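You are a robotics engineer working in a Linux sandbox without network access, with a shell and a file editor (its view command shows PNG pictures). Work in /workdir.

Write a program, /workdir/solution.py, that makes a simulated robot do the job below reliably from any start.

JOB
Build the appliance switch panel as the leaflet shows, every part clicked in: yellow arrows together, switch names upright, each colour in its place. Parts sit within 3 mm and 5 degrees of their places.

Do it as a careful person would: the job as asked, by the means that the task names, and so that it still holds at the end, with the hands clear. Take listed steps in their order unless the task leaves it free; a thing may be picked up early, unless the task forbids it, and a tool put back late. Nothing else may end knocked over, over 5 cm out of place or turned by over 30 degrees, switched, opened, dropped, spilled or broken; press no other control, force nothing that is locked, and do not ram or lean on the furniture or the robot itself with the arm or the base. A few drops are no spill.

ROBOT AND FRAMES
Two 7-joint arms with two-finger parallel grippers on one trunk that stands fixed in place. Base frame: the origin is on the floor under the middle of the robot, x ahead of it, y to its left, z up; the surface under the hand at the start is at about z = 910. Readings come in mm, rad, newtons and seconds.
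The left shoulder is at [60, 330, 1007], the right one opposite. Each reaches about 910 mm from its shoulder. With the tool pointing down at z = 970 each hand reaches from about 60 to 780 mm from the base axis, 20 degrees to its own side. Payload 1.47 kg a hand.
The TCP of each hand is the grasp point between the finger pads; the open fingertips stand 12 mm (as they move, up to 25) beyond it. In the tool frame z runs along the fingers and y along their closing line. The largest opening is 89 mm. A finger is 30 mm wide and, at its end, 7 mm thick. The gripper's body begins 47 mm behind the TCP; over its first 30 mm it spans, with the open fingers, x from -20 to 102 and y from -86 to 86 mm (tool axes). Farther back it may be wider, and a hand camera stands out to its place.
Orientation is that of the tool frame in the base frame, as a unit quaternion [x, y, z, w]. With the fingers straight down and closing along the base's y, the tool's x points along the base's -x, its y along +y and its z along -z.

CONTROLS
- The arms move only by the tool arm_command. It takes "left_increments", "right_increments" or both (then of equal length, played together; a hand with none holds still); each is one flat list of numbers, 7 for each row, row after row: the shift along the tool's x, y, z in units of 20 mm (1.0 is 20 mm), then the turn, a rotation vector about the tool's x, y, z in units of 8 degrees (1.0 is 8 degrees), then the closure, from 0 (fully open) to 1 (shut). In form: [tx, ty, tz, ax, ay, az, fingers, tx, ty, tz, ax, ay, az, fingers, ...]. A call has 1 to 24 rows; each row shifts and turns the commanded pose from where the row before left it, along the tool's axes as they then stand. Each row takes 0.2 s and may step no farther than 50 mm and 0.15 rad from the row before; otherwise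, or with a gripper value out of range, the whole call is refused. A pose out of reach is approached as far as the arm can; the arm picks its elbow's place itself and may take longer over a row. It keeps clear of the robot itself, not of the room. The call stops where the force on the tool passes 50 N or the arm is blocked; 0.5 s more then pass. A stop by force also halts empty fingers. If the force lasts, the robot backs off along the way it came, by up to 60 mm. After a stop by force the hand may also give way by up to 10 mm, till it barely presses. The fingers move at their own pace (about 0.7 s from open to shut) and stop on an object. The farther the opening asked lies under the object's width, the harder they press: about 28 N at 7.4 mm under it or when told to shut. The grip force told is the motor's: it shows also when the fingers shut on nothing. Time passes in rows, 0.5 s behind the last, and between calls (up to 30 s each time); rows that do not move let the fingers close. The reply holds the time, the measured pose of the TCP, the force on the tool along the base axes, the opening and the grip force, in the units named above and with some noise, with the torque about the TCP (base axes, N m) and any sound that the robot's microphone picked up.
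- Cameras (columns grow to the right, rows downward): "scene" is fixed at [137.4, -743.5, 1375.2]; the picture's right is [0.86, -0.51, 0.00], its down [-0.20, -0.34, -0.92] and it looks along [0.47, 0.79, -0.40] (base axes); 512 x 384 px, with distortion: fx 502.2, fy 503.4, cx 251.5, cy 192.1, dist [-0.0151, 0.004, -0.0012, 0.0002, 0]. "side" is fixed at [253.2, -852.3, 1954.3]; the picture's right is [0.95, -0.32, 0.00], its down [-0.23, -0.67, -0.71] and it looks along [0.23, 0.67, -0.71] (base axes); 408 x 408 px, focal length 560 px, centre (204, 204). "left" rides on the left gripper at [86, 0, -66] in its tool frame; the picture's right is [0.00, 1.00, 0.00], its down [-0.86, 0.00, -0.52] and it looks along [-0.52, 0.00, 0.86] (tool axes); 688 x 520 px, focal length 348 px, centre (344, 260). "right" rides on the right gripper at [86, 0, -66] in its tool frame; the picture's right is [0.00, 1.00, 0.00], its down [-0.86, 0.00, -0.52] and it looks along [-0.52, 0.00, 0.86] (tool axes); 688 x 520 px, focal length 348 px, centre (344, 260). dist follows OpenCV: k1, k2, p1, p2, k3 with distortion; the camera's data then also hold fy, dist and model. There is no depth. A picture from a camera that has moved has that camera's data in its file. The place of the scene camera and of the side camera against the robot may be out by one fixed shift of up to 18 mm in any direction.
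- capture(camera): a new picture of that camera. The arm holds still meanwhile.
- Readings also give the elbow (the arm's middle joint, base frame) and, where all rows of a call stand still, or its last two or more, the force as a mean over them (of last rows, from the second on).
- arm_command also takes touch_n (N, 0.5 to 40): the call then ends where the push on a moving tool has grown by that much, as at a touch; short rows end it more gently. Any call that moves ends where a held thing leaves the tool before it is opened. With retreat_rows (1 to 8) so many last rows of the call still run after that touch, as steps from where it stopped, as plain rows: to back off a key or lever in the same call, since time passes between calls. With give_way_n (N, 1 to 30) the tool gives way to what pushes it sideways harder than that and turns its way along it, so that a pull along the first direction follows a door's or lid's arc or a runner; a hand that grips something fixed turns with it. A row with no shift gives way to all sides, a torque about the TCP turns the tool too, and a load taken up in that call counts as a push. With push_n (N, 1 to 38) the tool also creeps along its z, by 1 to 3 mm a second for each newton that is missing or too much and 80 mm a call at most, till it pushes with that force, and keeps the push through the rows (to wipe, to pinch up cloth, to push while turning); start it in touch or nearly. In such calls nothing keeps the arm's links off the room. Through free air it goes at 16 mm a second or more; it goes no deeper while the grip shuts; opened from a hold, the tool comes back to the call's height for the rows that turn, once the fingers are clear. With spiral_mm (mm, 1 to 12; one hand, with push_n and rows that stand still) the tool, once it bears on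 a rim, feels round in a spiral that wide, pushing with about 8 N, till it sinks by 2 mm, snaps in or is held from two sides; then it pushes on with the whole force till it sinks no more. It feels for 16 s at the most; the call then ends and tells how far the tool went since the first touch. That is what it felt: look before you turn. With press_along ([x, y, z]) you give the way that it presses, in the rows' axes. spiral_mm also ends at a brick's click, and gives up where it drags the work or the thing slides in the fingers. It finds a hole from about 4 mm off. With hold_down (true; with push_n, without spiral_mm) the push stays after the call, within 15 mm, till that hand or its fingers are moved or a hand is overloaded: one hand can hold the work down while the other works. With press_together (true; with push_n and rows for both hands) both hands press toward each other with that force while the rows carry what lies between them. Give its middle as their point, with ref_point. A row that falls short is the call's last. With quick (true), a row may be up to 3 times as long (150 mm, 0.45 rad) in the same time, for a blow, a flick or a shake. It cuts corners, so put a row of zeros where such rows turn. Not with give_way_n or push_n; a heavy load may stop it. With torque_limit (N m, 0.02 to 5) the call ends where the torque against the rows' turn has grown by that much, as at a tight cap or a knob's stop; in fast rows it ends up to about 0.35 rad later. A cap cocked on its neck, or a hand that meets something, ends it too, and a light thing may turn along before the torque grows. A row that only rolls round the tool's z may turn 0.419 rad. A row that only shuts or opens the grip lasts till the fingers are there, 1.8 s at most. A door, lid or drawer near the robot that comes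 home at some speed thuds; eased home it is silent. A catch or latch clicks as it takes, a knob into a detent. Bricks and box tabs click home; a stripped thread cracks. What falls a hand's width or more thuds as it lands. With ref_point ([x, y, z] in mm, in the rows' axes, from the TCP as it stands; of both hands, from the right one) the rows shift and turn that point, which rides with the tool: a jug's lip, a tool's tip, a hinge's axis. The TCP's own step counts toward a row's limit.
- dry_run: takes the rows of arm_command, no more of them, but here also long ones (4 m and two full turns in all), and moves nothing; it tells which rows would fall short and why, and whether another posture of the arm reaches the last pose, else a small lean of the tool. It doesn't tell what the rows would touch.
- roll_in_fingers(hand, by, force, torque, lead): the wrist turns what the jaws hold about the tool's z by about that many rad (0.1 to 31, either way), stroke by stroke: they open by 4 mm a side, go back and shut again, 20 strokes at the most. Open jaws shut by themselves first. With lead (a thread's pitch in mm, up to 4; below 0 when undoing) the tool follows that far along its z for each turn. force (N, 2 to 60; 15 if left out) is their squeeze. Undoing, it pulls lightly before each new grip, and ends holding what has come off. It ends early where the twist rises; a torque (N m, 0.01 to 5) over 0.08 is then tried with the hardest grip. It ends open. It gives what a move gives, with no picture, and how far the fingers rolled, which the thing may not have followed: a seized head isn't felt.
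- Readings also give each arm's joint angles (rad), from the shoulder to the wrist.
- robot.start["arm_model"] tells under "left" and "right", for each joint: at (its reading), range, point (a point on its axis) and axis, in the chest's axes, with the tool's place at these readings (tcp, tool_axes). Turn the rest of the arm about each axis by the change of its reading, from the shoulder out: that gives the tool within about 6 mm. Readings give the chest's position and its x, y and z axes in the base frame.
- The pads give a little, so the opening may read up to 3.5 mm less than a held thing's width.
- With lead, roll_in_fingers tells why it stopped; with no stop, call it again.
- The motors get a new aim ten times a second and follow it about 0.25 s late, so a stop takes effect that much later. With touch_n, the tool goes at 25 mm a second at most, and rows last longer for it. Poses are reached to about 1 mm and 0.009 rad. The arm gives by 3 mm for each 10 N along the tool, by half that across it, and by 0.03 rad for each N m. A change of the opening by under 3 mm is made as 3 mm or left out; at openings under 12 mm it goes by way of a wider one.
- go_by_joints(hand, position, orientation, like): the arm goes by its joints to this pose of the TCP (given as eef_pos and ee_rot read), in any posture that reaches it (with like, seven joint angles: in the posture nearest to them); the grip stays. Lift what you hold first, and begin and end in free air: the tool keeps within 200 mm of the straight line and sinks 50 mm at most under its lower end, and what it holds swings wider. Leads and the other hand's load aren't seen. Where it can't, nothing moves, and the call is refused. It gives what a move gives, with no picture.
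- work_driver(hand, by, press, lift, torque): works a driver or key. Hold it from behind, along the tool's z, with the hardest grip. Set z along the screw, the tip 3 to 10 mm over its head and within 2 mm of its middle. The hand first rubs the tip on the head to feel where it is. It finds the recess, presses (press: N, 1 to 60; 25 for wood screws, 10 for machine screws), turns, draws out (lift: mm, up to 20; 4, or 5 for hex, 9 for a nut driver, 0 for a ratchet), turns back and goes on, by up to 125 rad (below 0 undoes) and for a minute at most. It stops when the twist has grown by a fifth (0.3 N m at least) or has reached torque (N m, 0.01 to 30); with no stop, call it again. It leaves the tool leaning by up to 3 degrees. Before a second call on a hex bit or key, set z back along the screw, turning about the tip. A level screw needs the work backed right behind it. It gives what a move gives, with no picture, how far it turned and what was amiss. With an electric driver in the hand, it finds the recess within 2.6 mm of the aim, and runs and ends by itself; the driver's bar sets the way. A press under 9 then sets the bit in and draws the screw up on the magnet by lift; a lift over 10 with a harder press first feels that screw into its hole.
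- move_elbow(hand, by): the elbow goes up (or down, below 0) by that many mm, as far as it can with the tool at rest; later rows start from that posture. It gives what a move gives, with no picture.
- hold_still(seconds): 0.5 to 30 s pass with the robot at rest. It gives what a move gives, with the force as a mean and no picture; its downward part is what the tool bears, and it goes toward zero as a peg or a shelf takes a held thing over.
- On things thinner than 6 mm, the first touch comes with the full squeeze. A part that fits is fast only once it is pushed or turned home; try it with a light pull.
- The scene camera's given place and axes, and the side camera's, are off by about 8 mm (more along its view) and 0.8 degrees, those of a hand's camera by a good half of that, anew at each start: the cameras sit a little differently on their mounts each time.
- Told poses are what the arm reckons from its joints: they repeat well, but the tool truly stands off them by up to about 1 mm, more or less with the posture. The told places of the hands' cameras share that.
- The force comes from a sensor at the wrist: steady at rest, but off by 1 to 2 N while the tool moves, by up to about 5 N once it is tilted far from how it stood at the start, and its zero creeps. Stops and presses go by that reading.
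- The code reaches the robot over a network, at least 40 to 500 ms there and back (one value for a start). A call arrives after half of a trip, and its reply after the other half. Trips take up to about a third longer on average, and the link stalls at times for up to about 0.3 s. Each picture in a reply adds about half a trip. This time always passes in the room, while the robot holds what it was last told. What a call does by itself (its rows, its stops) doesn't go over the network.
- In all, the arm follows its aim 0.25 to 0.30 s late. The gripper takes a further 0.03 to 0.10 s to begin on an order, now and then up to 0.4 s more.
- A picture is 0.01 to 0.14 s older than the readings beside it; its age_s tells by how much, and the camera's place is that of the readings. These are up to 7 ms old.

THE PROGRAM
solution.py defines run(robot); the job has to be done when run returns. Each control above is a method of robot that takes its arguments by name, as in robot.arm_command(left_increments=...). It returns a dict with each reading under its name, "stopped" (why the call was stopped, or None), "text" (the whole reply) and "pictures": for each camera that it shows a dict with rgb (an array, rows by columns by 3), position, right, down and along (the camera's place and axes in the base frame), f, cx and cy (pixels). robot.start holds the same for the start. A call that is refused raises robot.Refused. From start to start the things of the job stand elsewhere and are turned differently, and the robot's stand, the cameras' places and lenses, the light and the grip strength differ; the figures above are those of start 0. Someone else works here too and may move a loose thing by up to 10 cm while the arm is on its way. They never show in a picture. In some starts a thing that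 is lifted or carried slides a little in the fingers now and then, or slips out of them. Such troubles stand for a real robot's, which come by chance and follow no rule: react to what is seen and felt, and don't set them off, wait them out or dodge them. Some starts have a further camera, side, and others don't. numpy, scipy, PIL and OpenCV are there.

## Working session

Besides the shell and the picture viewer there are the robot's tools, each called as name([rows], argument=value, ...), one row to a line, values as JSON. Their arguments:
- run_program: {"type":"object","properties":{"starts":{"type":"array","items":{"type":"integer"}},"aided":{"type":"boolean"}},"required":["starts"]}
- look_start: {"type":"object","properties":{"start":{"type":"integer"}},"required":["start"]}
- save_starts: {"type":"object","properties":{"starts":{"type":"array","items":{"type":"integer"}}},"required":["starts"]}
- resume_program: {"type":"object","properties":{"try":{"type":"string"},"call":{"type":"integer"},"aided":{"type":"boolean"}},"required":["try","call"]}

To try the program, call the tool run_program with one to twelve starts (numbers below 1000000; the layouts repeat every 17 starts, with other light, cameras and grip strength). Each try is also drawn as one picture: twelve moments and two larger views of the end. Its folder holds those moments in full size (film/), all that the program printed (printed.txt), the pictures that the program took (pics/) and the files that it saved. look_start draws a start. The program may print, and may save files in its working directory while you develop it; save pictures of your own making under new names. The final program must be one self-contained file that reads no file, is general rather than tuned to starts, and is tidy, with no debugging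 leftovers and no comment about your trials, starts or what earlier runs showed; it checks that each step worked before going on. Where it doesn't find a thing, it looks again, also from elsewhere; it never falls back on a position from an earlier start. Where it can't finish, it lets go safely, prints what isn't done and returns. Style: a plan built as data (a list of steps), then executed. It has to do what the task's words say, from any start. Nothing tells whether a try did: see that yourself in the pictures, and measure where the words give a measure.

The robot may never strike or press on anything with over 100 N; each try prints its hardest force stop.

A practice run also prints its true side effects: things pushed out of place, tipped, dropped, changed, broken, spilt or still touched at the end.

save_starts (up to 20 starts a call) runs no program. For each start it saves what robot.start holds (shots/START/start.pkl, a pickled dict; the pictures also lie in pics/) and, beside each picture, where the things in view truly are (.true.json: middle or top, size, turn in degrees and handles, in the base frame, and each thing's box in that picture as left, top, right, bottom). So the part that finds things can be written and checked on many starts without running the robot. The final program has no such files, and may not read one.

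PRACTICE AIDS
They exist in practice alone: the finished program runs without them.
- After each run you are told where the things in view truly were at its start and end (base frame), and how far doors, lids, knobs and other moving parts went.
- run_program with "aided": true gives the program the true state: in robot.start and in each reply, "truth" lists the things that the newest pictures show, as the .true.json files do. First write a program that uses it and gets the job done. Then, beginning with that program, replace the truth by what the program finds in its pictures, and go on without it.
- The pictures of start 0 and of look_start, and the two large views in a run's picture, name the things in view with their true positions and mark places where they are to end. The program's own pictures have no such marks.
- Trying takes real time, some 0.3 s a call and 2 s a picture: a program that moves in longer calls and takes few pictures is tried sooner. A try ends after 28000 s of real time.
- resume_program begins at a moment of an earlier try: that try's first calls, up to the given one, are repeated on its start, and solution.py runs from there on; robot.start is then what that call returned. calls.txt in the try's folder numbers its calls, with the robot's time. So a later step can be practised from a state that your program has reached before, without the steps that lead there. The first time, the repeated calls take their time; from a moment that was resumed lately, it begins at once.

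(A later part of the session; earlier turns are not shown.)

```bash
cd /workdir; ls; wc -l src/*.py dbg.py; cat mk.sh; cat src/p1.py
```

```text
__pycache__
cams8.pkl
dbg.py
e1.py
e2.py
e3.py
e4.py
e5.py
e6.py
ed.py
geo.py
geo2.py
k0.py
kin.py
kin_.py
lib0.py
lib1.py
lib2.py
m.py
mk.sh
mont.py
pics
rl.py
runs
shots
solution.py
src
src_v1
src_v2
start0
t1.py
t10.py
t11.py
t12.py
t13.py
t14.py
t15.py
t16.py
t17.py
t2.py
t20.py
t21.py
t22.py
t23.py
t3.py
t4.py
t5.py
t6.py
t7.py
t8.py
t9.py
tl.py
u.py
v
x1.py
z1.py
z2.py
  249 src/p1.py
  408 src/p2.py
  289 src/p3.py
  662 src/p4.py
  107 dbg.py
 1715 total
#!/bin/sh
cd /workdir; cat src/p1.py src/p2.py src/p3.py src/p4.py > solution.py; [ "$1" = final ] || cat dbg.py >> solution.py; python3 -m py_compile solution.py; wc -l solution.py
"""Builds the appliance switch panel of the leaflet.

The hand cameras survey the table, and models of the things are fitted to the pictures. Each part
is then picked up, stood upright on the table first if it lies on its side, set into its place and
pressed until it is heard to click. Lengths are in mm, and a pose is a 4 x 4 matrix.
"""
from dataclasses import dataclass, field, replace
from functools import cached_property
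from heapq import heappop, heappush
from itertools import product

import cv2
import numpy as np
from scipy.spatial.transform import Rotation

# ---------------------------------------------------------------------------------------- poses

X, Y, Z = np.eye(3)
TABLE = 910.0


def pose(axes=np.eye(3), place=np.zeros(3)):
    axes, place = np.asarray(axes, float), np.asarray(place, float)
    result = np.zeros(np.broadcast_shapes(axes.shape[:-2], place.shape[:-1]) + (4, 4))
    result[..., :3, :3], result[..., :3, 3], result[..., 3, 3] = axes, place, 1
    return result


def shift(x=0, y=0, z=0):
    return pose(place=np.stack(np.broadcast_arrays(x, y, z), -1))


def rotation(vector):
    vector = np.asarray(vector, float)
    return Rotation.from_rotvec(vector.reshape(-1, 3)).as_matrix().reshape(vector.shape + (3,))


def turn(axis, degrees):
    return pose(rotation(np.radians(degrees)[..., None] * axis))


def inverse(at):
    back = np.swapaxes(at[..., :3, :3], -1, -2)
    return pose(back, -(back @ at[..., :3, 3:])[..., 0])


def nudged(at, step):
    """The pose moved by step[:3] and turned about its own origin by step[3:], in base axes."""
    return pose(rotation(step[..., 3:]) @ at[..., :3, :3], at[..., :3, 3] + step[..., :3])


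def difference(new, old):
    """The step that nudges the old pose into the new one."""
    spin = Rotation.from_matrix(new[:3, :3] @ old[:3, :3].T).as_rotvec()
    return np.concatenate([new[:3, 3] - old[:3, 3], spin])


def carry(at, points):
    return points @ np.swapaxes(at[..., :3, :3], -1, -2) + at[..., None, :3, 3]


def chain(*sets):
    """Every product of one pose out of each set."""
    result = np.eye(4)[None]
    for poses in sets:
        result = (result[:, None] @ np.reshape(poses, (1, -1, 4, 4))).reshape(-1, 4, 4)
    return result


def grid(*ranges):
    return np.stack(np.meshgrid(*ranges, indexing="ij"), -1).reshape(-1, len(ranges)).astype(float)


def length(vector):
    return np.linalg.norm(vector, axis=-1)


def unit(vector):
    return vector / np.maximum(length(vector), 1e-9)[..., None]


def dot(a, b):
    return (a * b).sum(-1)


# --------------------------------------------------------------------------------------- shapes

def block(*spans):
    """Lower and upper corner of a box; a span is (from, to), or a half width about zero."""
    return np.array([sorted(span) if np.ndim(span) else (-span, span) for span in spans], float).T


def corners(blocks):
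    return np.array([list(product(*one.T)) for one in blocks])


def ring(x, y, z):
    """The four edges of a level rectangle."""
    (x0, y0), (x1, y1) = block(x, y)
    points = [(x0, y0, z), (x1, y0, z), (x1, y1, z), (x0, y1, z)]
    return [(points[i - 1], points[i]) for i in range(4)]


def posts(x, y, top, bottom):
    return [((a * x, b * y, top), (a * x, b * y, bottom)) for a in (-1, 1) for b in (-1, 1)]


def blocked(starts, ends, blocks, inset=0.2):
    """Whether each straight line passes through any of the blocks."""
    way = (ends - starts)[..., None, :]
    way = np.where(np.abs(way) < 1e-9, 1e-9, way)
    near = (blocks[:, 0] + inset - starts[..., None, :]) / way
    far = (blocks[:, 1] - inset - starts[..., None, :]) / way
    enter, leave = np.minimum(near, far).max(-1), np.maximum(near, far).min(-1)
    return ((enter < leave) & (leave > 0) & (enter < 1)).any(-1)


def sphere_points(count):
    height, around = np.linspace(-1, 1, 2 * count + 1)[1::2], np.arange(count) * 2.39996
    return np.c_[np.sqrt(1 - height ** 2)[:, None] * np.c_[np.cos(around), np.sin(around)], height]


SIGHT_LINES = sphere_points(300)


class Shape:
    """Solid blocks, the edges that show in a picture, and spots on the faces that are not wood.

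    The origin is the middle of the front face, z points out of it and y toward the yellow arrow.
    The tone is 1 for a light thing and -1 for a dark one; the arrows are spots that are yellow.
    """

    def __init__(self, blocks, edges=(), spacing=1, spots=(), contrasts=(), tone=0, arrows=()):
        self.blocks, self.tone, self.arrows = np.array(blocks), tone, np.reshape(arrows, (-1, 3))
        self.corners = corners(self.blocks).reshape(-1, 3)
        self.middle = (self.corners.min(0) + self.corners.max(0)) / 2
        points, tangents = [], []
        for start, end in np.array(edges, float):
            count = max(1, round(length(end - start) / spacing))
            points += list(start + (end - start) * (np.arange(count)[:, None] + 0.6) / (count + 0.2))
            tangents += [unit(end - start)] * count
        self.points, self.tangents = np.reshape(points, (-1, 3)), np.reshape(tangents, (-1, 3))
        self.spots = np.reshape(spots, (-1, 3)).astype(float)
        self.contrasts = np.reshape(contrasts, (-1, 2, 3)).astype(float)   # a light and a dark spot

    @cached_property
    def seen_from(self):
        """For each line of sight, which edge points, spots and contrasts face the camera."""
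        def seen(points):
            return ~blocked(points[None], points + 500 * SIGHT_LINES[:, None], self.blocks)
        return seen(self.points), seen(self.spots), seen(self.contrasts[:, 0]) & seen(self.contrasts[:, 1])


def joined(shape, part, place):
    """A shape with a part added to it."""
    both = Shape(np.concatenate([shape.blocks, part.blocks + place]), spots=shape.spots)
    both.points, both.tangents = np.r_[shape.points, part.points + place], np.r_[shape.tangents, part.tangents]
    return both


def side_spots(x, y, z):
    """Two spots on each side face of a block, at one height."""
    return ([(a * x, b * y / 2, z) for a in (-1, 1) for b in (-1, 1)]
            + [(a * x / 2, b * y, z) for a in (-1, 1) for b in (-1, 1)])


def plug_shape(head, body, foot, depths, marks=(), contrasts=()):
    """A head on a narrower body that tapers to a foot: a module or a fuse carrier."""
    neck, taper, end = np.negative(depths)
    edges = (ring(*head, 0) + ring(*head, neck) + posts(*head, 0, neck) + posts(*body, neck, taper)
             + ring(*body, taper) + ring(*foot, end) + list(marks))
    blocks = [block(*head, (neck, 0)), block(*body, (taper, neck)), block(*foot, (end, taper))]
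    spots = side_spots(*head, neck / 2) + side_spots(*body, neck - 3) + side_spots(*body, taper + 2)
    spots += [(a * foot[0] / 2, b * foot[1] / 2, z) for a in (-1, 1) for b in (-1, 1) for z in (0, end)]
    return Shape(blocks, edges, depths[-1] / 7, spots, contrasts)


def grille_shape(half, window_x, window_y, thickness, **marks):
    """A square sheet with two windows and a bar between them: the frame or the plate."""
    (near, far), z = window_y, (-thickness, 0)
    blocks, edges = [block(window_x, near, z)], ring(half, half, 0)
    for side in (-1, 1):
        blocks += [block(window_x, (side * far, side * half), z), block((side * window_x, side * half), half, z)]
        edges += ring(window_x, (side * near, side * far), 0)
    spots = [(x, y, 0) for x, y in grid((-55, -20, 20, 55), (-60, 0, 60))] + list(grid((-55, 55), (-30, 30), (0,)))
    return Shape(blocks, edges, 11, spots, **marks)


def box_shape():
    walls = [block((s * 70, s * 73), 73, (-45, 0)) for s in (-1, 1)]
    walls += [block(70, (s * 70, s * 73), (-45, 0)) for s in (-1, 1)]
    edges = ring(73, 73, 0) + ring(70, 70, 0) + ring(73, 73, -45) + posts(73, 73, 0, -45) + ring(100, 95, -45)
    return Shape(walls + [block(100, 95, (-85, -45))], edges, 16, grid((-64, 0, 64), (-64, 0, 64), (-5,)),
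                 tone=1, arrows=np.r_[grid((-3, 3), (42, 46), (-42,)), grid((-3, 3), (80, 84), (-44.5,))])


def leaflet_shape():
    """The sheet, in its own plane, with its origin at the middle of its lower edge."""
    edges = ring(210, (0, 297), 0) + [((x, 6, 0), (x, 262, 0)) for x in (-102, 0, 102)]
    return Shape([block(210, (0, 297), (-90, 0))], edges, 25, grid(np.arange(-190, 191, 38), (6, 125), (0,)))


def board_shape():
    """The parts board with its three nests, and the rails for the frame and the plate."""
    nests = [block((-350, -320), (y - 22, y + 22), (0, 13)) for y in (40, -20, -80)]
    rails = [block((x - 6, x + 6), (-101, 21), (0, 14)) for x in (-264, -156, 161, 269)]
    return Shape([block(360, 135, (-9, 0))] + nests + rails, ring(360, 135, 0), 40)


BOX = box_shape()
BOARD = board_shape()
LEAFLET = leaflet_shape()
FRAME = grille_shape(69, 38, (16.3, 49.7), 5, tone=-1, arrows=grid((-3, 3), (56, 59), (0,)))
PLATE = grille_shape(73, 38.7, (12.7, 53.3), 10, tone=1)
MODULE = plug_shape((12.2, 19), (12.1, 16.1), (10.4, 14.4), (10.8, 35.4, 37), contrasts=[
    *zip(side_spots(12.2, 19, -5), side_spots(12.1, 16.1, -17)),
    *zip(side_spots(10.2, 16.6, 0)[::2], side_spots(12.1, 16.1, -24)[::2]),
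    *zip(side_spots(10.2, 16.6, 0)[1:4:2], side_spots(2, 4, 0)[1:4:2])])
CARRIER = plug_shape((6.2, 12.7), (5, 11), (3.5, 9.8), (10.5, 21.4, 24.8),
                     marks=[((x, -6, z), (x, 6, z)) for x in (-5.3, 5.3) for z in (-17.4, -19.2)],
                     contrasts=[((x, y, -18.3), (x, y, -14)) for x in (-5.3, 5.3) for y in (-3, -1, 1, 3)]
                     + [((x, y, 0), (x, 10.5 * np.sign(y), 0)) for x in (-1.5, 1.5) for y in (-3, 3)])


def fingertip(opening):
    """How far the fingertips stand beyond the tool's centre point."""
    return np.sqrt(55 ** 2 - (opening / 2 - 9) ** 2) - 30.04


def finger_blocks(opening):
    inner, tip = opening / 2, fingertip(opening)
    sizes = ((15, 7, 0, 11), (15, 12.5, 11, 42), (16, 27, 36, 62))
    return np.array([block(x, (side * inner, side * (inner + thick)), (tip - back, tip - front))
                     for x, thick, front, back in sizes for side in (-1, 1)])


@dataclass(eq=False)
class Thing:
    shape: Shape
    pose: np.ndarray
    name: str = ""
    sure: bool = False   # whether the name was read from close by
    views: list = field(default_factory=list)   # the close pictures of it since it last moved

    @property
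    def middle(self):
        return carry(self.pose, self.shape.middle[None])[0]
```

```bash
cd /workdir; cat src/p2.py
```

```text
# --------------------------------------------------------------------------------------- seeing

RANDOM = np.random.default_rng(0)
TURNS = 8   # directions that edges are sorted into


class Camera:
    """What is learned about one hand's camera: how it sits on its mount, and how wood looks in it."""

    def __init__(self):
        self.mount = np.eye(4)
        self.wood_tint = self.wood_light = None


class View:
    """One picture, with maps of its edges and of what is not wood."""

    def __init__(self, picture, camera, tool, opening):
        self.camera, self.tool, self.opening = camera, tool, opening
        axes = np.array([picture["right"], picture["down"], picture["along"]], float).T
        self.told = pose(Rotation.from_matrix(axes).as_matrix(), picture["position"])
        self.focal, self.centre = picture["f"], np.array([picture["cx"], picture["cy"]]) - 0.5
        self.rgb = np.asarray(picture["rgb"])
        self.maps = {}

    @property
    def pose(self):
        return self.told @ self.camera.mount

    def project(self, points):
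        local = carry(inverse(self.pose), points)
        return self.centre + self.focal * local[..., :2] / np.maximum(local[..., 2:], 1)

    def sample(self, values, points):
        """A map's values at points of the room; zero outside the picture and on the fingers."""
        values = self.map(values) if isinstance(values, str) else values
        pixels = np.clip(np.rint(self.project(points)), 0, np.array(values.shape[1::-1]) - 1).astype(int)
        return values[pixels[..., 1], pixels[..., 0]]

    def map(self, name, *arguments):
        key = (name, *arguments)
        if key not in self.maps:
            self.maps[key] = getattr(self, "_" + name)(*arguments)
        return self.maps[key]

    def _clear(self):
        clear = np.zeros(self.rgb.shape[:2], np.uint8)
        clear[3:-26, 3:-3] = 1
        for points in corners(finger_blocks(self.opening)):
            cv2.fillConvexPoly(clear, cv2.convexHull(self.project(carry(self.tool, points)).astype(np.int32)), 0)
        return cv2.erode(clear, np.ones((7, 7), np.uint8))

    def _shade(self):
        return np.log(cv2.GaussianBlur(self.rgb.astype(np.float32), (0, 0), 0.7) + 25)

    def _light(self):
        return (self.map("shade")[..., 1] - self.camera.wood_light) * self.map("clear")

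    def _yellow(self):
        return np.clip(self.tint()[..., 1] - self.camera.wood_tint[1] - 0.2, 0, 0.5) * self.map("clear")

    def tint(self):
        """The logarithms of red over green and of green over blue."""
        logs = np.log(cv2.GaussianBlur(self.rgb.astype(np.float32), (0, 0), 1.2) + 6)
        return logs[..., :2] - logs[..., 1:]

    def _foreign(self):
        """From -1 on wood to 1 on what is greyer or redder than wood."""
        tint = self.tint() - self.camera.wood_tint
        grey = (-tint[..., 0] - tint[..., 1] - 0.27) / 0.09
        red = (tint[..., 0] - 0.6 * tint[..., 1] - 0.09) / 0.05
        return (np.clip(np.maximum(grey, red), -1, 1) * self.map("clear")).astype(np.float16)

    def _edges(self, spread):
        """For each direction, how clear an edge runs within so many pixels, in hundredths."""
        across, down = (cv2.Sobel(self.map("shade"), -1, *order, scale=1 / 8) for order in ((1, 0), (0, 1)))
        xx, xy, yy = (cv2.GaussianBlur(np.einsum("ijk,ijk->ij", a, b), (0, 0), 0.8)
                      for a, b in ((across, across), (across, down), (down, down)))
        disc = cv2.getStructuringElement(cv2.MORPH_ELLIPSE, (spread // 2 * 2 + 1,) * 2)
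        maps = []
        for angle in np.arange(TURNS) * 2 * np.pi / TURNS:
            lean = (yy - xx) * np.float32(np.cos(angle)) - 2 * xy * np.float32(np.sin(angle))
            strength = np.maximum(lean - 0.45 * (xx + yy), 0)
            strength = cv2.dilate(np.sqrt(strength / (strength + 0.006)), disc)
            strength = cv2.GaussianBlur(strength, (0, 0), max(spread / 2.5, 0.3))
            maps.append(((strength - 0.3) * 100 * self.map("clear")).astype(np.int8))
        return np.array(maps)

    def hidden(self, points, things):
        """Which points of the room are out of the picture, or behind the fingers or the things."""
        hidden = self.sample("clear", points) == 0
        for thing in things:
            back = inverse(thing.pose)
            hidden |= blocked(carry(back, points), carry(back, self.pose[None, :3, 3]), thing.shape.blocks)
        return hidden


def learn_wood(camera, views):
    """Takes the middling tint of the warm-coloured pixels for that of wood."""
    tints = np.concatenate([view.tint()[:320:4, ::4].reshape(-1, 2) for view in views])
    warmth = tints.sum(1)
    warm = warmth > np.percentile(warmth, 75) - 0.25
    camera.wood_tint = np.median(tints[warm], 0)
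    camera.wood_light = np.median(np.concatenate([view.map("shade")[:320:4, ::4, 1].ravel() for view in views])[warm])


def likeness(shape, poses, views, spread=None):
    """How well the pictures bear out each pose of a shape: by its faces, and by its edges too
    where a spread in pixels is given. One is about the most that a full view adds."""
    total = np.zeros(len(poses))
    for view, first in product(views, range(0, len(poses), 4000)):
        at = poses[first:first + 4000]
        eye = carry(inverse(at), view.pose[None, :3, 3])[:, 0] - shape.middle
        edges, spots, contrasts = (seen[(eye @ SIGHT_LINES.T).argmax(1)] for seen in shape.seen_from)
        score = 0.5 * dot(view.sample("foreign", carry(at, shape.spots)), spots * 1.0) / len(shape.spots)
        if shape.tone:
            score += 0.5 * shape.tone * np.clip(view.sample("light", carry(at, shape.spots)), -0.5, 0.5).mean(1)
        if len(shape.contrasts):
            light, dark = (carry(at, shape.contrasts[:, i]) for i in (0, 1))
            step = np.clip((view.sample("light", light) - view.sample("light", dark)) / 0.5, -1, 1)
            score += 0.7 * dot(step, contrasts * view.sample("clear", light)) / len(shape.contrasts)
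        if spread is not None:
            score += 2.5 * dot(edge_strengths(shape, at, view, spread), edges) / len(shape.points)
        total[first:first + 4000] += score
    return total


def edge_strengths(shape, poses, view, spread):
    local = (inverse(view.pose) @ poses).astype(np.float32)
    x, y, z = np.moveaxis(local[:, :3, :3] @ shape.points.T.astype(np.float32) + local[:, :3, 3:], 1, 0)
    dx, dy, dz = np.moveaxis(local[:, :3, :3] @ shape.tangents.T.astype(np.float32), 1, 0)
    x, y = x / np.maximum(z, 1), y / np.maximum(z, 1)
    direction = np.rint(np.arctan2(dy - y * dz, dx - x * dz) * (TURNS / np.pi)).astype(int) % TURNS
    maps = view.map("edges", spread)
    column = np.clip(x * view.focal + view.centre[0] + 0.5, 0, maps.shape[2] - 1).astype(int)
    row = np.clip(y * view.focal + view.centre[1] + 0.5, 0, maps.shape[1] - 1).astype(int)
    return maps[direction, row, column] / 100


def distinct(shape, poses, scores, count, apart):
    """The best poses that differ from each other, half turns about z counting as the same."""
    marks, chosen = carry(poses, shape.corners[[0, 7]]), []
    twins = carry(poses, shape.corners[[0, 7]] * (-1, -1, 1))
    scores = scores.copy()
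    while len(chosen) < count and scores.max() > -np.inf:
        chosen.append(scores.argmax())
        for other in (marks, twins):
            scores[length(other - marks[chosen[-1]]).max(1) < apart] = -np.inf
    return poses[chosen]


def climb(shape, poses, views, spread, shifts, turns, rounds=4, tries=40):
    """Improves each pose by random steps of shrinking size; gives the poses and their scores."""
    centre = pose(place=shape.middle)
    for size in np.geomspace(1, 0.4, rounds):
        steps = RANDOM.normal(size=(len(poses), tries, 6)) * np.r_[shifts, np.radians(turns)] * size
        steps[:, 0] = 0
        trials = nudged(poses[:, None] @ centre, steps) @ inverse(centre)
        scores = likeness(shape, trials.reshape(-1, 4, 4), views, spread).reshape(len(poses), tries)
        poses = trials[np.arange(len(poses)), scores.argmax(1)]
    return poses, scores.max(1)


def edge_offsets(thing, view, reach, others):
    """Seeks each edge point that shows within reach pixels across its edge.

    Gives how far off the edge lies, and how that changes with the thing's pose and the camera's.
    Points for which no edge is found get an offset that is not a number.
    """
    points = carry(thing.pose, thing.shape.points)
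    shown = ~view.hidden(points, [thing, *others]) & (points[:, 2] > TABLE - 3)
    points, tangents = points[shown], thing.shape.tangents[shown] @ thing.pose[:3, :3].T
    if not len(points):
        return np.zeros(0), np.zeros((0, 6)), np.zeros((0, 6))
    pixels = view.project(points)
    along = unit(view.project(points + 0.1 * tangents) - pixels)
    across = along[:, ::-1] * (1, -1)
    steps = np.arange(-reach - 1, reach + 1.1, 0.5)
    line = pixels[:, None] + across[:, None] * steps[:, None]
    profile = sum(cv2.remap(view.map("shade"), (line + side * along[:, None]).astype(np.float32), None,
                            cv2.INTER_LINEAR) for side in (-2, 0, 2)) / 3
    slope = length(profile[:, 2:] - profile[:, :-2])
    before, here, after = slope[:, :-2], slope[:, 1:-1], slope[:, 2:]
    steps = steps[2:-2]
    merit = (here >= after) * (here > before) * np.minimum(here, 0.2) * np.exp(-2 * (steps / reach) ** 2)
    best = np.arange(len(points)), merit.argmax(1)
    between = 0.25 * (before - after)[best] / np.minimum((before - 2 * here + after)[best], -1e-6)
    offsets = np.where(merit[best] > 0.022, steps[best[1]] + np.clip(between, -0.5, 0.5), np.nan)

    local = carry(inverse(view.pose), points)
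    in_camera = np.c_[across, -dot(across, local[:, :2]) / local[:, 2]] * view.focal / local[:, 2:]
    in_room = in_camera @ view.pose[:3, :3].T
    return (offsets, np.c_[in_room, np.cross(points - thing.pose[:3, 3], in_room)],
            -np.c_[in_camera, np.cross(local, in_camera)])


def stiffness(shifts, turns, axes=np.eye(3)):
    """The weight of a belief that a pose is right within so many mm and degrees along the axes."""
    both = np.kron(np.eye(2), axes)
    return both @ np.diag(1 / np.r_[np.ones(3) * shifts, np.radians(np.ones(3) * turns)] ** 2) @ both.T


def align(things, views, beliefs, reaches=(4, 3, 2), others=(), cameras=()):
    """Fits the poses of the things, and the mounts of the given cameras, to the edges in the views."""
    believed = [thing.pose for thing in things]
    size = 6 * (len(things) + len(cameras))
    for reach in reaches:
        offsets, slopes = [], []
        for (i, thing), view in product(enumerate(things), views):
            found, by_pose, by_mount = edge_offsets(thing, view, reach, [*others, *things[:i], *things[i + 1:]])
            slope = np.zeros((len(found), size // 6, 6))
            slope[:, i] = by_pose
            if view.camera in cameras:
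                slope[:, len(things) + cameras.index(view.camera)] = by_mount
            offsets.append(found[np.isfinite(found)])
            slopes.append(slope[np.isfinite(found)].reshape(-1, size))
        offsets, slopes = np.concatenate(offsets), np.concatenate(slopes)
        weight, pull, step = np.zeros((size, size)), np.zeros(size), np.zeros(size)
        priors = [(belief, difference(old, thing.pose)) for thing, old, belief in zip(things, believed, beliefs)]
        priors += [(stiffness(4, 0.5), difference(np.eye(4), camera.mount)) for camera in cameras]
        for i, (belief, gap) in enumerate(priors):
            weight[6 * i:6 * i + 6, 6 * i:6 * i + 6], pull[6 * i:6 * i + 6] = belief, belief @ gap
        for tolerance in np.geomspace(reach / 2, max(0.6, reach / 6), 5):
            trusted = slopes.T / (1 + ((offsets - slopes @ step) / tolerance) ** 2)
            step = np.linalg.solve(weight + trusted @ slopes, pull + trusted @ offsets)
        for thing, change in zip(things, step.reshape(-1, 6)):
            thing.pose = nudged(thing.pose, change)
        for camera, change in zip(cameras, step.reshape(-1, 6)[len(things):]):
            camera.mount = camera.mount @ nudged(np.eye(4), change)


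def agreement(thing, views, others=(), within=1.5):
    """The share of the thing's edge points in sight that lie on an edge of the pictures."""
    offsets = np.concatenate([edge_offsets(thing, view, 3, others)[0] for view in views])
    return np.sum(np.abs(offsets) < within) / max(len(offsets), 15)


def refit(thing, guesses, view, belief, others=()):
    """Fits a thing that may have shifted a little to one picture, starting from many guesses."""
    shape, before = thing.shape, thing.pose
    starts = distinct(shape, guesses, likeness(shape, guesses, [view], 5), 8, 2.5)
    trials = [Thing(shape, at) for at in (before, *starts)]
    for trial in trials:
        align([trial], [view], [belief], (4, 3, 2), others)
    poses = np.array([trial.pose for trial in trials])
    moved = np.array([length(difference(at, before) * np.repeat([0.006, 0.6], 3)) for at in poses])
    scores = [agreement(trial, [view], others) for trial in trials] + 0.5 * likeness(shape, poses, [view], 2) - moved
    thing.pose = poses[scores.argmax()]
    return agreement(thing, [view], others, 2)


def find_large(shape, views, stance, yaws, area=((330, 800), (-520, 560)), step=8, leans=0.3):
    """Finds a large thing anywhere in an area, given its height and tilt as a pose."""
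    places = grid(*(np.arange(low, high + 1, step) for low, high in area), (0,))
    rough = chain(pose(place=places), turn(Z, yaws[::5]), stance)
    cover = sum(view.sample("foreign", carry(rough, shape.spots)).astype(np.float32) for view in views)
    cover = np.clip(cover, -1, 1).mean(1).reshape(len(places), -1).max(1)
    seeds = chain(pose(place=places[np.argsort(-cover)[:max(len(places) // 12, 600)]]), turn(Z, yaws), stance)
    best = distinct(shape, seeds, likeness(shape, seeds, views, 10), 12, 20)
    best, scores = climb(shape, best, views, 5, (3, 3, 1.5 + leans / 2), (leans, leans, 2))
    return Thing(shape, best[scores.argmax()])


def face_arrow(thing, views, yaws, others=()):
    """Turns the thing's pose so that y points along its yellow arrow; False if none shows."""
    options = thing.pose @ turn(Z, yaws)
    yellow = np.zeros(len(options))
    for view, (i, option) in product(views, enumerate(options)):
        spots = carry(option, thing.shape.arrows)
        yellow[i] += np.sum(view.sample("yellow", spots) * ~view.hidden(spots, [thing, *others]))
    thing.pose = options[yellow.argmax()]
    return yellow.max() > 0.5 + 2 * np.sort(yellow)[-2]


def unexplained(view, things):
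    """The view's map of what is not wood, with the known things blanked out."""
    known = np.zeros(view.rgb.shape[:2], np.uint8)
    for thing in things:
        for points in carry(thing.pose, corners(thing.shape.blocks)):
            cv2.fillConvexPoly(known, cv2.convexHull(view.project(points).astype(np.int32)), 1)
    return view.map("foreign") * (cv2.dilate(known, np.ones((7, 7), np.uint8)) == 0).astype(np.float32)


def foreignness(views, things, places):
    """From -1 where the views agree on wood to 1 where they agree on something unknown."""
    values = np.array([view.sample(unexplained(view, things), places) for view in views])
    return values.sum(0) / (np.count_nonzero(values, 0) + 1)


def blobs(views, things, area, heights, step=3):
    """Places at which something small and unknown seems to lie, the surest first."""
    ranges = [np.arange(low - 12 * step, high + 12 * step, step) for low, high in area] + [TABLE + np.array(heights)]
    sure = foreignness(views, things, grid(*ranges)).reshape([len(r) for r in ranges])
    sure = cv2.GaussianBlur(sure, (0, 0), 1.3).max(-1)
    sure -= np.maximum(cv2.morphologyEx(sure, cv2.MORPH_OPEN, np.ones((21, 21), np.uint8)), -0.4)
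    places = grid(ranges[0][12:-12], ranges[1][12:-12], (TABLE + 12,))
    merit = cv2.GaussianBlur(sure, (0, 0), 1)[12:-12, 12:-12].ravel()
    found = []
    while merit.max() > 0.45 and len(found) < 24:
        found.append(places[merit.argmax()])
        merit[length(places - found[-1]) < 22] = 0
    return found


LEANS = np.concatenate([turn(Y, [0, -15, 15]), turn(X, [-18, 18])])
RESTS = np.concatenate([chain(turn(Z, np.arange(0, 360, 15)), LEANS, turn(Y, 90)),
                        chain(turn(Z, np.arange(0, 360, 15)), turn(X, 90)),
                        chain(turn(Z, np.arange(0, 180, 15)), turn(X, [0, 180]))])


def resting(shape, attitudes):
    """Poses in which the shape rests on the plane z = 0, with its middle over the origin."""
    poses = attitudes @ pose(place=-shape.middle)
    poses[..., 2, 3] -= carry(poses, shape.corners)[..., 2].min(-1)
    return poses


def best_views(views, point, things, count=5):
    """The nearest views that show a point and its surroundings."""
    around = point + grid((-12, 12), (-12, 12), (10,))
    clear = [view for view in views if view.hidden(around, things).sum() <= 1]
    return sorted(clear, key=lambda view: length(view.pose[:3, 3] - point))[:count]


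def find_small(shape, views, places, others):
    """The likeliest pose of a small part that rests at one of the places, and its score."""
    spread = int(np.clip(np.median([5 * view.focal / length(view.pose[:3, 3] - places[0]) for view in views]), 7, 11))
    seeds = chain(pose(place=places), resting(shape, RESTS))
    best = distinct(shape, seeds, likeness(shape, seeds, views, spread | 1), 30, 8)
    best, scores = climb(shape, best, views, 5, (2, 2, 2), (5, 5, 5))
    best, scores = climb(shape, distinct(shape, best, scores, 10, 4), views, 3, (1, 1, 1), (3, 3, 3))
    best = distinct(shape, best, scores, 4, 3)
    flipped = best[:2] @ pose(place=shape.middle) @ turn(X, 180) @ pose(place=-shape.middle)
    flipped = climb(shape, flipped, views, 3, (1, 1, 1), (4, 4, 4))[0]
    trials = [Thing(shape, at) for at in (*best, *flipped)]
    for trial in trials:
        align([trial], views, [stiffness(3, 8)], (3, 2, 2), others)
    scores = likeness(shape, np.array([trial.pose for trial in trials]), views, 2) / len(views)
    scores = (scores + [agreement(trial, views, others) for trial in trials]) / 2
    return trials[scores.argmax()], scores.max()


def near(place, reach=6, heights=(TABLE, TABLE + 9)):
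    """Places around a place, by default on the table and on the parts board."""
    steps = np.arange(-reach, reach + 1, 6)
    return grid(place[0] + steps, place[1] + steps, heights)


def find_parts(shape, count, views, known, area):
    """Up to so many small parts of a shape, which lie on the table or on the board."""
    found, heights = [], (8, 17) if shape is CARRIER else (14, 23, 36)
    for _ in range(2):
        trials = []
        for place in blobs(views, known + found, area, heights) if len(found) < count else []:
            shown = best_views(views, place, known + found)
            if len(shown) > 1:
                trials.append(find_small(shape, shown, near(place), known + found))
        for trial, score in sorted(trials, key=lambda pair: -pair[1]):
            if score > 0.65 and len(found) < count and all(length(trial.middle - old.middle) > 17 for old in found):
                found.append(trial)
    return found


FACE = grid(np.arange(-10.5, 11, 1.5), np.arange(-17.25, 18, 1.5), (0,))


def painted(*patches):
    """Red over green, green over blue and lightness on a module's face, against its white."""
    colours = np.zeros((len(FACE), 3))
    for x, y, colour in patches:
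        colours[(np.abs(FACE[:, 0]) < x) & (y[0] < FACE[:, 1]) & (FACE[:, 1] < y[1])] = colour
    return colours


ROCKERS = {"red": (1.0, 0.1, -1.1), "blue": (-0.45, -0.45, -0.6), "black": (0, 0, -1.1)}
FACES = {colour + " switch": painted((8.2, (-14.2, 5.8), paint), (9, (7.5, 12), (0, 0, -0.3)),
                                     (4, (14, 17), (0.5, 0.6, -0.4))) for colour, paint in ROCKERS.items()}
FACES["fuse module"] = painted((5.6, (-11.5, 11.5), (0, 0, -1.1)))
CARRIER_REDS = {"black fuse carrier": 0.16, "brown fuse carrier": 0.39, "red fuse carrier": 0.74}


def read_face(module, views, others):
    """Names a module by its face and turns its pose so that y points to the lamp, if views show it."""
    options = [(name, module.pose @ turn(Z, yaw)) for name in FACES for yaw in (0, 180)]
    misfits, weight = np.zeros(len(options)), 0
    for view in views:
        sight = view.pose[:3, 3] - module.pose[:3, 3]
        pixels = (dot(unit(sight), module.pose[:3, 2]) - 0.2) * (view.focal / length(sight)) ** 2
        if pixels > 0 and view.hidden(carry(module.pose, FACE), others).mean() < 0.1:
            colours, weight = np.dstack([view.tint(), view.map("shade")[..., 1]]), weight + pixels
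            for i, (name, at) in enumerate(options):
                gaps = view.sample(colours, carry(at, FACE)) - FACES[name]
                misfits[i] += pixels * np.mean(np.abs(gaps - np.median(gaps, 0)) * (1, 1, 0.6))
    name, at = options[misfits.argmin()]
    if weight > 0.7:
        module.name, module.pose = name, at
    return weight > 2


def read_colour(carrier, views, others):
    """Names a fuse carrier by its colour."""
    spots, reds = carry(carrier.pose, CARRIER.spots), []
    for view in views:
        tints = view.sample(view.tint() - view.camera.wood_tint, spots[~view.hidden(spots, [carrier, *others])])
        reds += list(tints[:, 0] + 0.26)
    if len(reds) > 8:
        carrier.name = min(CARRIER_REDS, key=lambda name: abs(CARRIER_REDS[name] - np.median(reds)))
    return len(reds) > 8
```

```bash
cd /workdir; cat src/p3.py
```

```text
# ------------------------------------------------------------------------------------- reaching

JOINT_RANGES = np.array([(-3.054, 3.054), (-2.024, 2.059), (-3.054, 3.054), (-0.052, 3.159),
                         (-3.054, 3.054), (0.15, 2.75), (-3.054, 3.054)]).T
UPPER_ARM, FOREARM, HAND = np.array([(52.5, 0, 293), (-77.5, 0, 342.5), (-76, 0, 246.8)])
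WIDE_OPEN = 89.0
SWIVELS = np.radians([10, -15, 35, 60])
DOWNWARD = turn(Y, 180)
LENS = pose([(0, -0.857, -0.5153), (1, 0, 0), (0, -0.5153, 0.857)], (85.6, 0, -65.5))   # in the tool's frame


def angle_about(axis, start, end):
    return np.arctan2(dot(np.cross(start, end), axis), dot(start, end))


class Arm:
    """The geometry of one arm."""

    def __init__(self, name, side):
        self.name, self.side = name, side
        self.shoulder = np.array([60.0, 330 * side, 1007])
        self.signs = np.array([-side, 1, -side, 1, -side, 1, -side])
        self.rest = shift(280, 480 * side, 1230) @ turn(Z, 150 * side) @ DOWNWARD

    def links(self, angles):
        """The poses of the forearm and of the wrist, both at the wrist's centre, and of the tool."""
        a = [pose(rotation(angle[..., None] * axis))
             for angle, axis in zip(np.moveaxis(angles * self.signs, -1, 0), (Z, Y, Z, Y, Z, Y, Z))]
        forearm = shift(*self.shoulder) @ a[0] @ a[1] @ a[2] @ shift(*UPPER_ARM) @ a[3] @ shift(*FOREARM)
        wrist = forearm @ a[4] @ a[5]
        return forearm, wrist, wrist @ shift(*HAND) @ a[6] @ turn(Z, 180)

    def postures(self, tools):
        """Joint angles for each pose of the tool, and how strained they are: infinite if out of reach."""
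        place, along, closing = (tools[:, None, :3, column] for column in (3, 2, 1))
        upper, lower = length(UPPER_ARM), length(FOREARM)
        upper_bend, lower_bend = np.arctan2(UPPER_ARM[0], UPPER_ARM[2]), np.arctan2(-FOREARM[0], FOREARM[2])
        swivel = -self.side * SWIVELS[:, None]
        aim = wrist = place - HAND[2] * along
        for _ in range(10):
            wrist = 0.3 * wrist + 0.7 * aim
            span, out = length(wrist - self.shoulder)[..., None], unit(wrist - self.shoulder)
            level = unit(np.cross(Z, out))
            raised = np.cos(swivel) * np.cross(out, level) - np.sin(swivel) * level
            cosine = np.clip((upper ** 2 + span ** 2 - lower ** 2) / (2 * upper * span), -1, 1)
            elbow = cosine * out + np.sqrt(1 - cosine ** 2) * raised
            axis4, onward = np.cross(raised, out), unit(wrist - self.shoulder - upper * elbow)
            axis5 = np.cos(lower_bend) * onward + np.sin(lower_bend) * np.cross(axis4, onward)
            axis6 = unit(np.cross(axis5, along))
            aim = place - HAND[2] * along - HAND[0] * np.cross(axis6, along)
        axis3 = np.cos(upper_bend) * elbow - np.sin(upper_bend) * np.cross(axis4, elbow)
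        axis2 = unit(np.cross(Z, axis3))
        axis2 *= np.where(dot(axis2, level + axis4) < 0, -1, 1)[..., None]
        axes = (Y, Z, axis2, axis3, axis4, axis5, axis6, along, -closing)
        angles = self.signs * np.stack([angle_about(axes[i + 1], axes[i], axes[i + 2]) for i in range(7)], -1)
        room = np.minimum(angles - JOINT_RANGES[0], JOINT_RANGES[1] - angles).min(-1)
        span = span[..., 0]
        strain = (0.3 * np.abs(SWIVELS - SWIVELS[0]) + 2 * np.maximum(0.45 - room, 0)
                  + np.maximum(span - 612, 0) / 40 + np.maximum(330 - span, 0) / 100
                  + np.maximum(225 - wrist[..., 0], 0) / 50)
        strain[(room < 0.1) | (span > 641) | (span < 240) | (wrist[..., 0] < 190) | (length(aim - wrist) > 1)] = np.inf
        best = np.arange(len(tools)), strain.argmin(1)
        return angles[best], strain[best]


ARMS = Arm("left", 1), Arm("right", -1)
FOREARM_BLOCKS = np.array([block(58, 70, (-300, 50))])
WRIST_BLOCKS = np.array([block((-122, 52), 66, (-52, 90))])
TABLE_TOP = Thing(Shape([block(2000, 2000, (-200, 0))]), shift(z=TABLE))


def gripper_blocks(opening, closed=None):
    """The fingers with the way that they close, their linkage, the body and the camera, with a margin."""
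    linkage = np.interp(opening, (0, 38, 89), (55, 70, 86))
    body = np.array([block(20, linkage, (-80, -30)), block(27, 52, (-75, -47)), block(37, 60, (-165, -75)),
                     block((20, 113), 15, (-110, -64)), block((-58, -36), 17, (-115, -78))])
    fingers = finger_blocks(opening) + [(-0.5, -1.2, 0), (0.5, 1.2, 0)]
    if closed:
        tips = finger_blocks(closed)[:2]
        fingers[:2] = np.stack([np.minimum(fingers[:2, 0], tips[:, 0]), np.maximum(fingers[:2, 1], tips[:, 1])], 1)
    return np.concatenate([fingers, body + [[-3], [3]]])


def gaps(poses, blocks, things, most=30):
    """How far the blocks, at each of the poses, keep from each block of the things."""
    solid_poses = np.concatenate([thing.pose @ pose(place=thing.shape.blocks.mean(1)) for thing in things])
    solid_halves = np.concatenate([thing.shape.blocks[:, 1] - thing.shape.blocks.mean(1) for thing in things])
    halves, back = blocks[:, 1] - blocks.mean(1), inverse(solid_poses)
    centres = carry(back, carry(poses, blocks.mean(1)).reshape(-1, 3)).reshape(len(back), len(poses), len(blocks), 3)
    rough = length(np.maximum(np.abs(centres) - solid_halves[:, None, None], 0)) - length(halves)
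    solid, at, piece = np.nonzero(rough < most)
    edges = np.swapaxes(back[solid, :3, :3] @ poses[at, :3, :3], 1, 2)
    crossed = unit(np.cross(edges[:, None], np.eye(3)[:, None])).reshape(-1, 9, 3)
    axes = np.concatenate([np.broadcast_to(np.eye(3), edges.shape), edges, crossed], 1)
    apart = (np.abs(axes @ centres[solid, at, piece, :, None]) - np.abs(axes) @ solid_halves[solid, :, None]
             - np.abs(axes @ np.swapaxes(edges, 1, 2)) @ halves[piece, :, None]).max((1, 2))
    result = np.full((len(poses), len(back)), float(most))
    np.minimum.at(result, (at, solid), apart)
    return result


def crowding(tools, gripper, things, least=1.0):
    """A cost for how near the gripper's blocks come to the things: infinite where they would touch."""
    room = gaps(tools, gripper, things, least + 11) - least
    return np.where(room.min(1) < 0, np.inf, 0.7 * (np.exp(-np.maximum(room, 0) / 2.5) * (room < 11)).sum(1))


def arm_gap(arm, angles, things):
    forearm, wrist, _ = arm.links(angles)
    return np.minimum(gaps(forearm, FOREARM_BLOCKS, things).min(1), gaps(wrist, WRIST_BLOCKS, things).min(1))


def effort(arm, tools, lift, things):
    """A cost for the arm's reaching each pose of the tool, and the pose so much above it."""
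    angles, low = arm.postures(tools)
    low[arm_gap(arm, angles, things) < 8] = np.inf
    return np.maximum(low, arm.postures(shift(z=lift) @ tools)[1])


DETOURS = (50, 0), (110, 0), (190, 0), (60, 40), (110, 70), (180, 150), (60, -40), (130, -80)   # up, back


def with_twins(postures):
    """The postures, and those that give the same shape of the arm with the shoulder turned half round."""
    twins = postures * (1, -1, 1, 1, 1, 1, 1) - np.pi * np.sign(postures) * (1, 0, 1, 0, 0, 0, 0)
    return np.r_[postures, twins[(np.abs(twins[:, :3]) < JOINT_RANGES[1, :3] - 0.45).all(1)]]


def joint_route(arm, start, goal, opening, things, load=None):
    """Postures from one to another, between which the joints can go evenly without touching anything.

    The load is a thing whose pose is given in the tool's frame.
    """
    def room(angles):
        tools = arm.links(angles)[2]
        least = np.minimum(gaps(tools, gripper_blocks(opening), things).min(1), arm_gap(arm, angles, things))
        return least if load is None else np.minimum(least, gaps(tools @ load.pose, load.shape.blocks, things).min(1))

    ends = arm.links(np.array([start, goal]))[2]
    end_room = room(np.array([start, goal]))

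    def free(first, last):
        angles = np.linspace(first, last, 6 + int(np.abs(first - last).max() / 0.04))[1:-1]
        from_ends = length(arm.links(angles)[2][:, None, :3, 3] - ends[:, :3, 3])
        return (room(angles) >= np.minimum((0.7 * end_room + 0.15 * from_ends).min(1), 24)).all()

    vias = [shift(*(up * Z + back * unit(arm.shoulder - end[:3, 3]) * (1, 1, 0))) @ end
            for end in ends for up, back in DETOURS]
    angles, strain = arm.postures(np.array(vias))
    raised = [(swing, 0, 0.4 - swing, 1.3, 0, 1.8, (start[6] + goal[6]) / 2) for swing in (-1.4, 0, 1.4)]
    goals = with_twins(goal[None])
    nodes = np.r_[[start], goals, with_twins(angles[np.isfinite(strain)]), raised]
    travel = length((nodes[:, None] - nodes) * (1, 1, 1, 1, 0.5, 0.5, 0.2)) + 0.2
    to_go = travel[:, 1:1 + len(goals)].min(1)
    queue, reached = [(0, 0, [0])], set()
    while queue:
        _, gone, route = heappop(queue)
        if route[-1] not in reached and (len(route) == 1 or free(*nodes[route[-2:]])):
            if 0 < route[-1] <= len(goals):
                return list(nodes[route])
            reached.add(route[-1])
            for node, way in enumerate(travel[route[-1]]):
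                heappush(queue, (gone + way + to_go[node], gone + way, route + [node]))
    return None


def viewpoints(point, distance, things):
    """Poses of the tool from which the camera has a clear look at a point, and their sight lines."""
    slants = np.concatenate([np.eye(4)[None], chain(turn(Z, np.arange(0, 360, 30)), turn(Y, [25, 45]))])
    lenses = chain(shift(*point), slants, DOWNWARD, turn(Z, np.arange(0, 360, 30)), turn(X, -6), shift(z=-distance))
    tools = lenses @ inverse(LENS)
    good = (tools[:, 2, 2] < -0.55) & np.isfinite(crowding(tools, gripper_blocks(WIDE_OPEN), things, 18))
    around = point + grid((-14, 14), (-14, 14), (6,))
    for thing in things:
        back = inverse(thing.pose)
        good &= blocked(carry(back, around), carry(back, lenses[:, None, :3, 3]), thing.shape.blocks).sum(1) < 2
    return tools[good], unit(lenses[good, :3, 3] - point)


# ------------------------------------------------------------------------------------- gripping

@dataclass
class Grips:
    """Ways to grip a thing across one width, as poses of the tool in the thing's frame."""
    poses: np.ndarray
    costs: np.ndarray
    width: float
    opening: float   # of the fingers as they come
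    square: bool = True   # whether the jaws meet the thing's faces squarely, and so do not turn it

    @property
    def gripper(self):
        return gripper_blocks(self.opening, self.width)


def pad_on(face, tips):
    """For poses of the fingertips, the share of a face's points that the pads cover."""
    points = carry(inverse(tips), face)
    return ((np.abs(points[..., 0]) < 14.5) & (points[..., 2] < -0.3) & (points[..., 2] > -30)).mean(1)


def side_grips(blocks, spare, across=np.eye(4), aside=0, least=50):
    """Grips on blocks from all round, closing along the y of across, the pads covering at least so many mm2.

    Those cost least that would still hold well after the thing slid toward the fingertips.
    """
    points = carry(inverse(across), corners(blocks)).reshape(-1, 3)
    (low, high), sizes = (points.min(0), points.max(0)), np.ptp(points, axis=0)
    face = grid(np.linspace(low[0], high[0], 12), (0,), np.linspace(low[2], high[2], 12))
    tips = chain(shift(*(low + high) / 2), turn(Y, np.arange(0, 360, 7.5)), turn(Z, [0, 180]),
                 pose(place=grid(np.arange(-12, 13, 6), (0,), np.arange(-2, 15, 2))))
    covered, after_slide = (pad_on(face, tips @ shift(z=-slide)) * sizes[0] * sizes[2] for slide in (0, 6))
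    firm = covered > least
    poses = across @ shift(y=aside) @ tips[firm] @ shift(z=-fingertip(sizes[1]))
    return Grips(poses, 25 / covered[firm] + 45 / (after_slide[firm] + 30), sizes[1], sizes[1] + spare)


def rough_grips(part):
    """Grips with level jaws at any angle to a part's faces, for where there is no room for a square one."""
    for yaw in range(0, 180, 15):
        grips = side_grips(part.shape.blocks, 9, inverse(part.pose) @ shift(*part.middle) @ turn(Z, yaw), least=110)
        yield replace(grips, costs=grips.costs + grips.width / 20, square=False)


def top_grips(width, depths, spare, limit=-np.inf):
    """Grips from the front with which a part can go home, the fingers reaching so deep at most.

    Behind the part's front the fingers stay beyond a limit in x, so as not to land on its neighbour.
    """
    poses, costs = [], []
    for (rank, depth), lean, flip in product(enumerate(depths), np.arange(-24, 25, 6), (0, 180)):
        slope = np.tan(np.radians(abs(lean)))
        corner = min(15, depth / max(3 * slope, 1e-6)) * np.sign(lean)
        tips = shift(corner, 0, -depth) @ turn(Y, 180 + lean) @ shift(x=15 * np.sign(lean))
        pad = carry(tips, grid(np.arange(-15, 16), (0,), np.arange(-15, 1)))
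        aside = max(limit - pad[pad[:, 2] < 0.5, 0].min(), 0)
        poses.append(shift(x=aside) @ tips @ turn(Z, flip) @ shift(z=-fingertip(width)))
        costs.append(abs(lean) / 14 + 1.5 * rank)
    return Grips(np.array(poses), np.array(costs), width, width + spare)


def small_part_grips(shape):
    """The square grips on a small part, the best sort first: on its head's ends, then across all of it."""
    head = shape.blocks[:1]
    return [side_grips(head, 14), side_grips(head, 11, aside=3), side_grips(head, 11, aside=-3),
            side_grips(shape.blocks, 16, turn(X, 90)), side_grips(shape.blocks, 14, turn(Z, 90))]


HOME_GRIPS = {FRAME: top_grips(32.6, (15, 10, 3.8), 14), PLATE: top_grips(26.2, (8.5,), 16),
              MODULE: top_grips(38, (9,), 12, -10.5), CARRIER: top_grips(26, (9,), 12)}
SIDE_GRIPS = {MODULE: small_part_grips(MODULE), CARRIER: small_part_grips(CARRIER)}
PICK_LIFT = 45


@dataclass
class Move:
    """One carrying of a part by one arm with one grip."""
    arm: Arm
    grips: Grips
    grip: np.ndarray
    target: np.ndarray
    cost: float


def moves(start, targets, grips, things, lift=PICK_LIFT, target_costs=0, homing=False):
    """The moves that take a part from its pose to one of the targets, the easiest first."""
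    picks = start @ grips.poses
    costs = grips.costs + np.maximum(0.75 + picks[:, 2, 2], 0)
    if not homing:
        places = targets[0] @ grips.poses
        costs = costs + np.maximum(0.75 + places[:, 2, 2], 0) + np.where(places[:, 2, 2] > -0.3, np.inf, 0)
        costs[costs < np.inf] += crowding(places[costs < np.inf], grips.gripper, [TABLE_TOP], 2)
    costs[picks[:, 2, 2] > -0.4] = np.inf
    costs[costs < np.inf] += crowding(picks[costs < np.inf], grips.gripper, things)
    order = np.argsort(costs)[:np.isfinite(costs).sum()]
    kept = order[np.unique(np.round(grips.poses[order, :3, :3], 2) + 0, axis=0, return_index=True)[1]]
    found = []
    for arm in ARMS if len(kept) else ():
        to_pick = costs[kept] + effort(arm, picks[kept], PICK_LIFT, things)
        for i in np.argsort(to_pick)[:min(np.isfinite(to_pick).sum(), 18 if homing else 8)]:
            tools = targets @ grips.poses[kept[i]]
            totals = to_pick[i] + target_costs + effort(arm, tools, lift, things)
            if not homing:
                totals += crowding(tools, grips.gripper, things, 2)
            found += [Move(arm, grips, grips.poses[kept[i]], target, total)
                      for target, total in zip(targets, totals) if total < np.inf]
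    return sorted(found, key=lambda move: move.cost)
```

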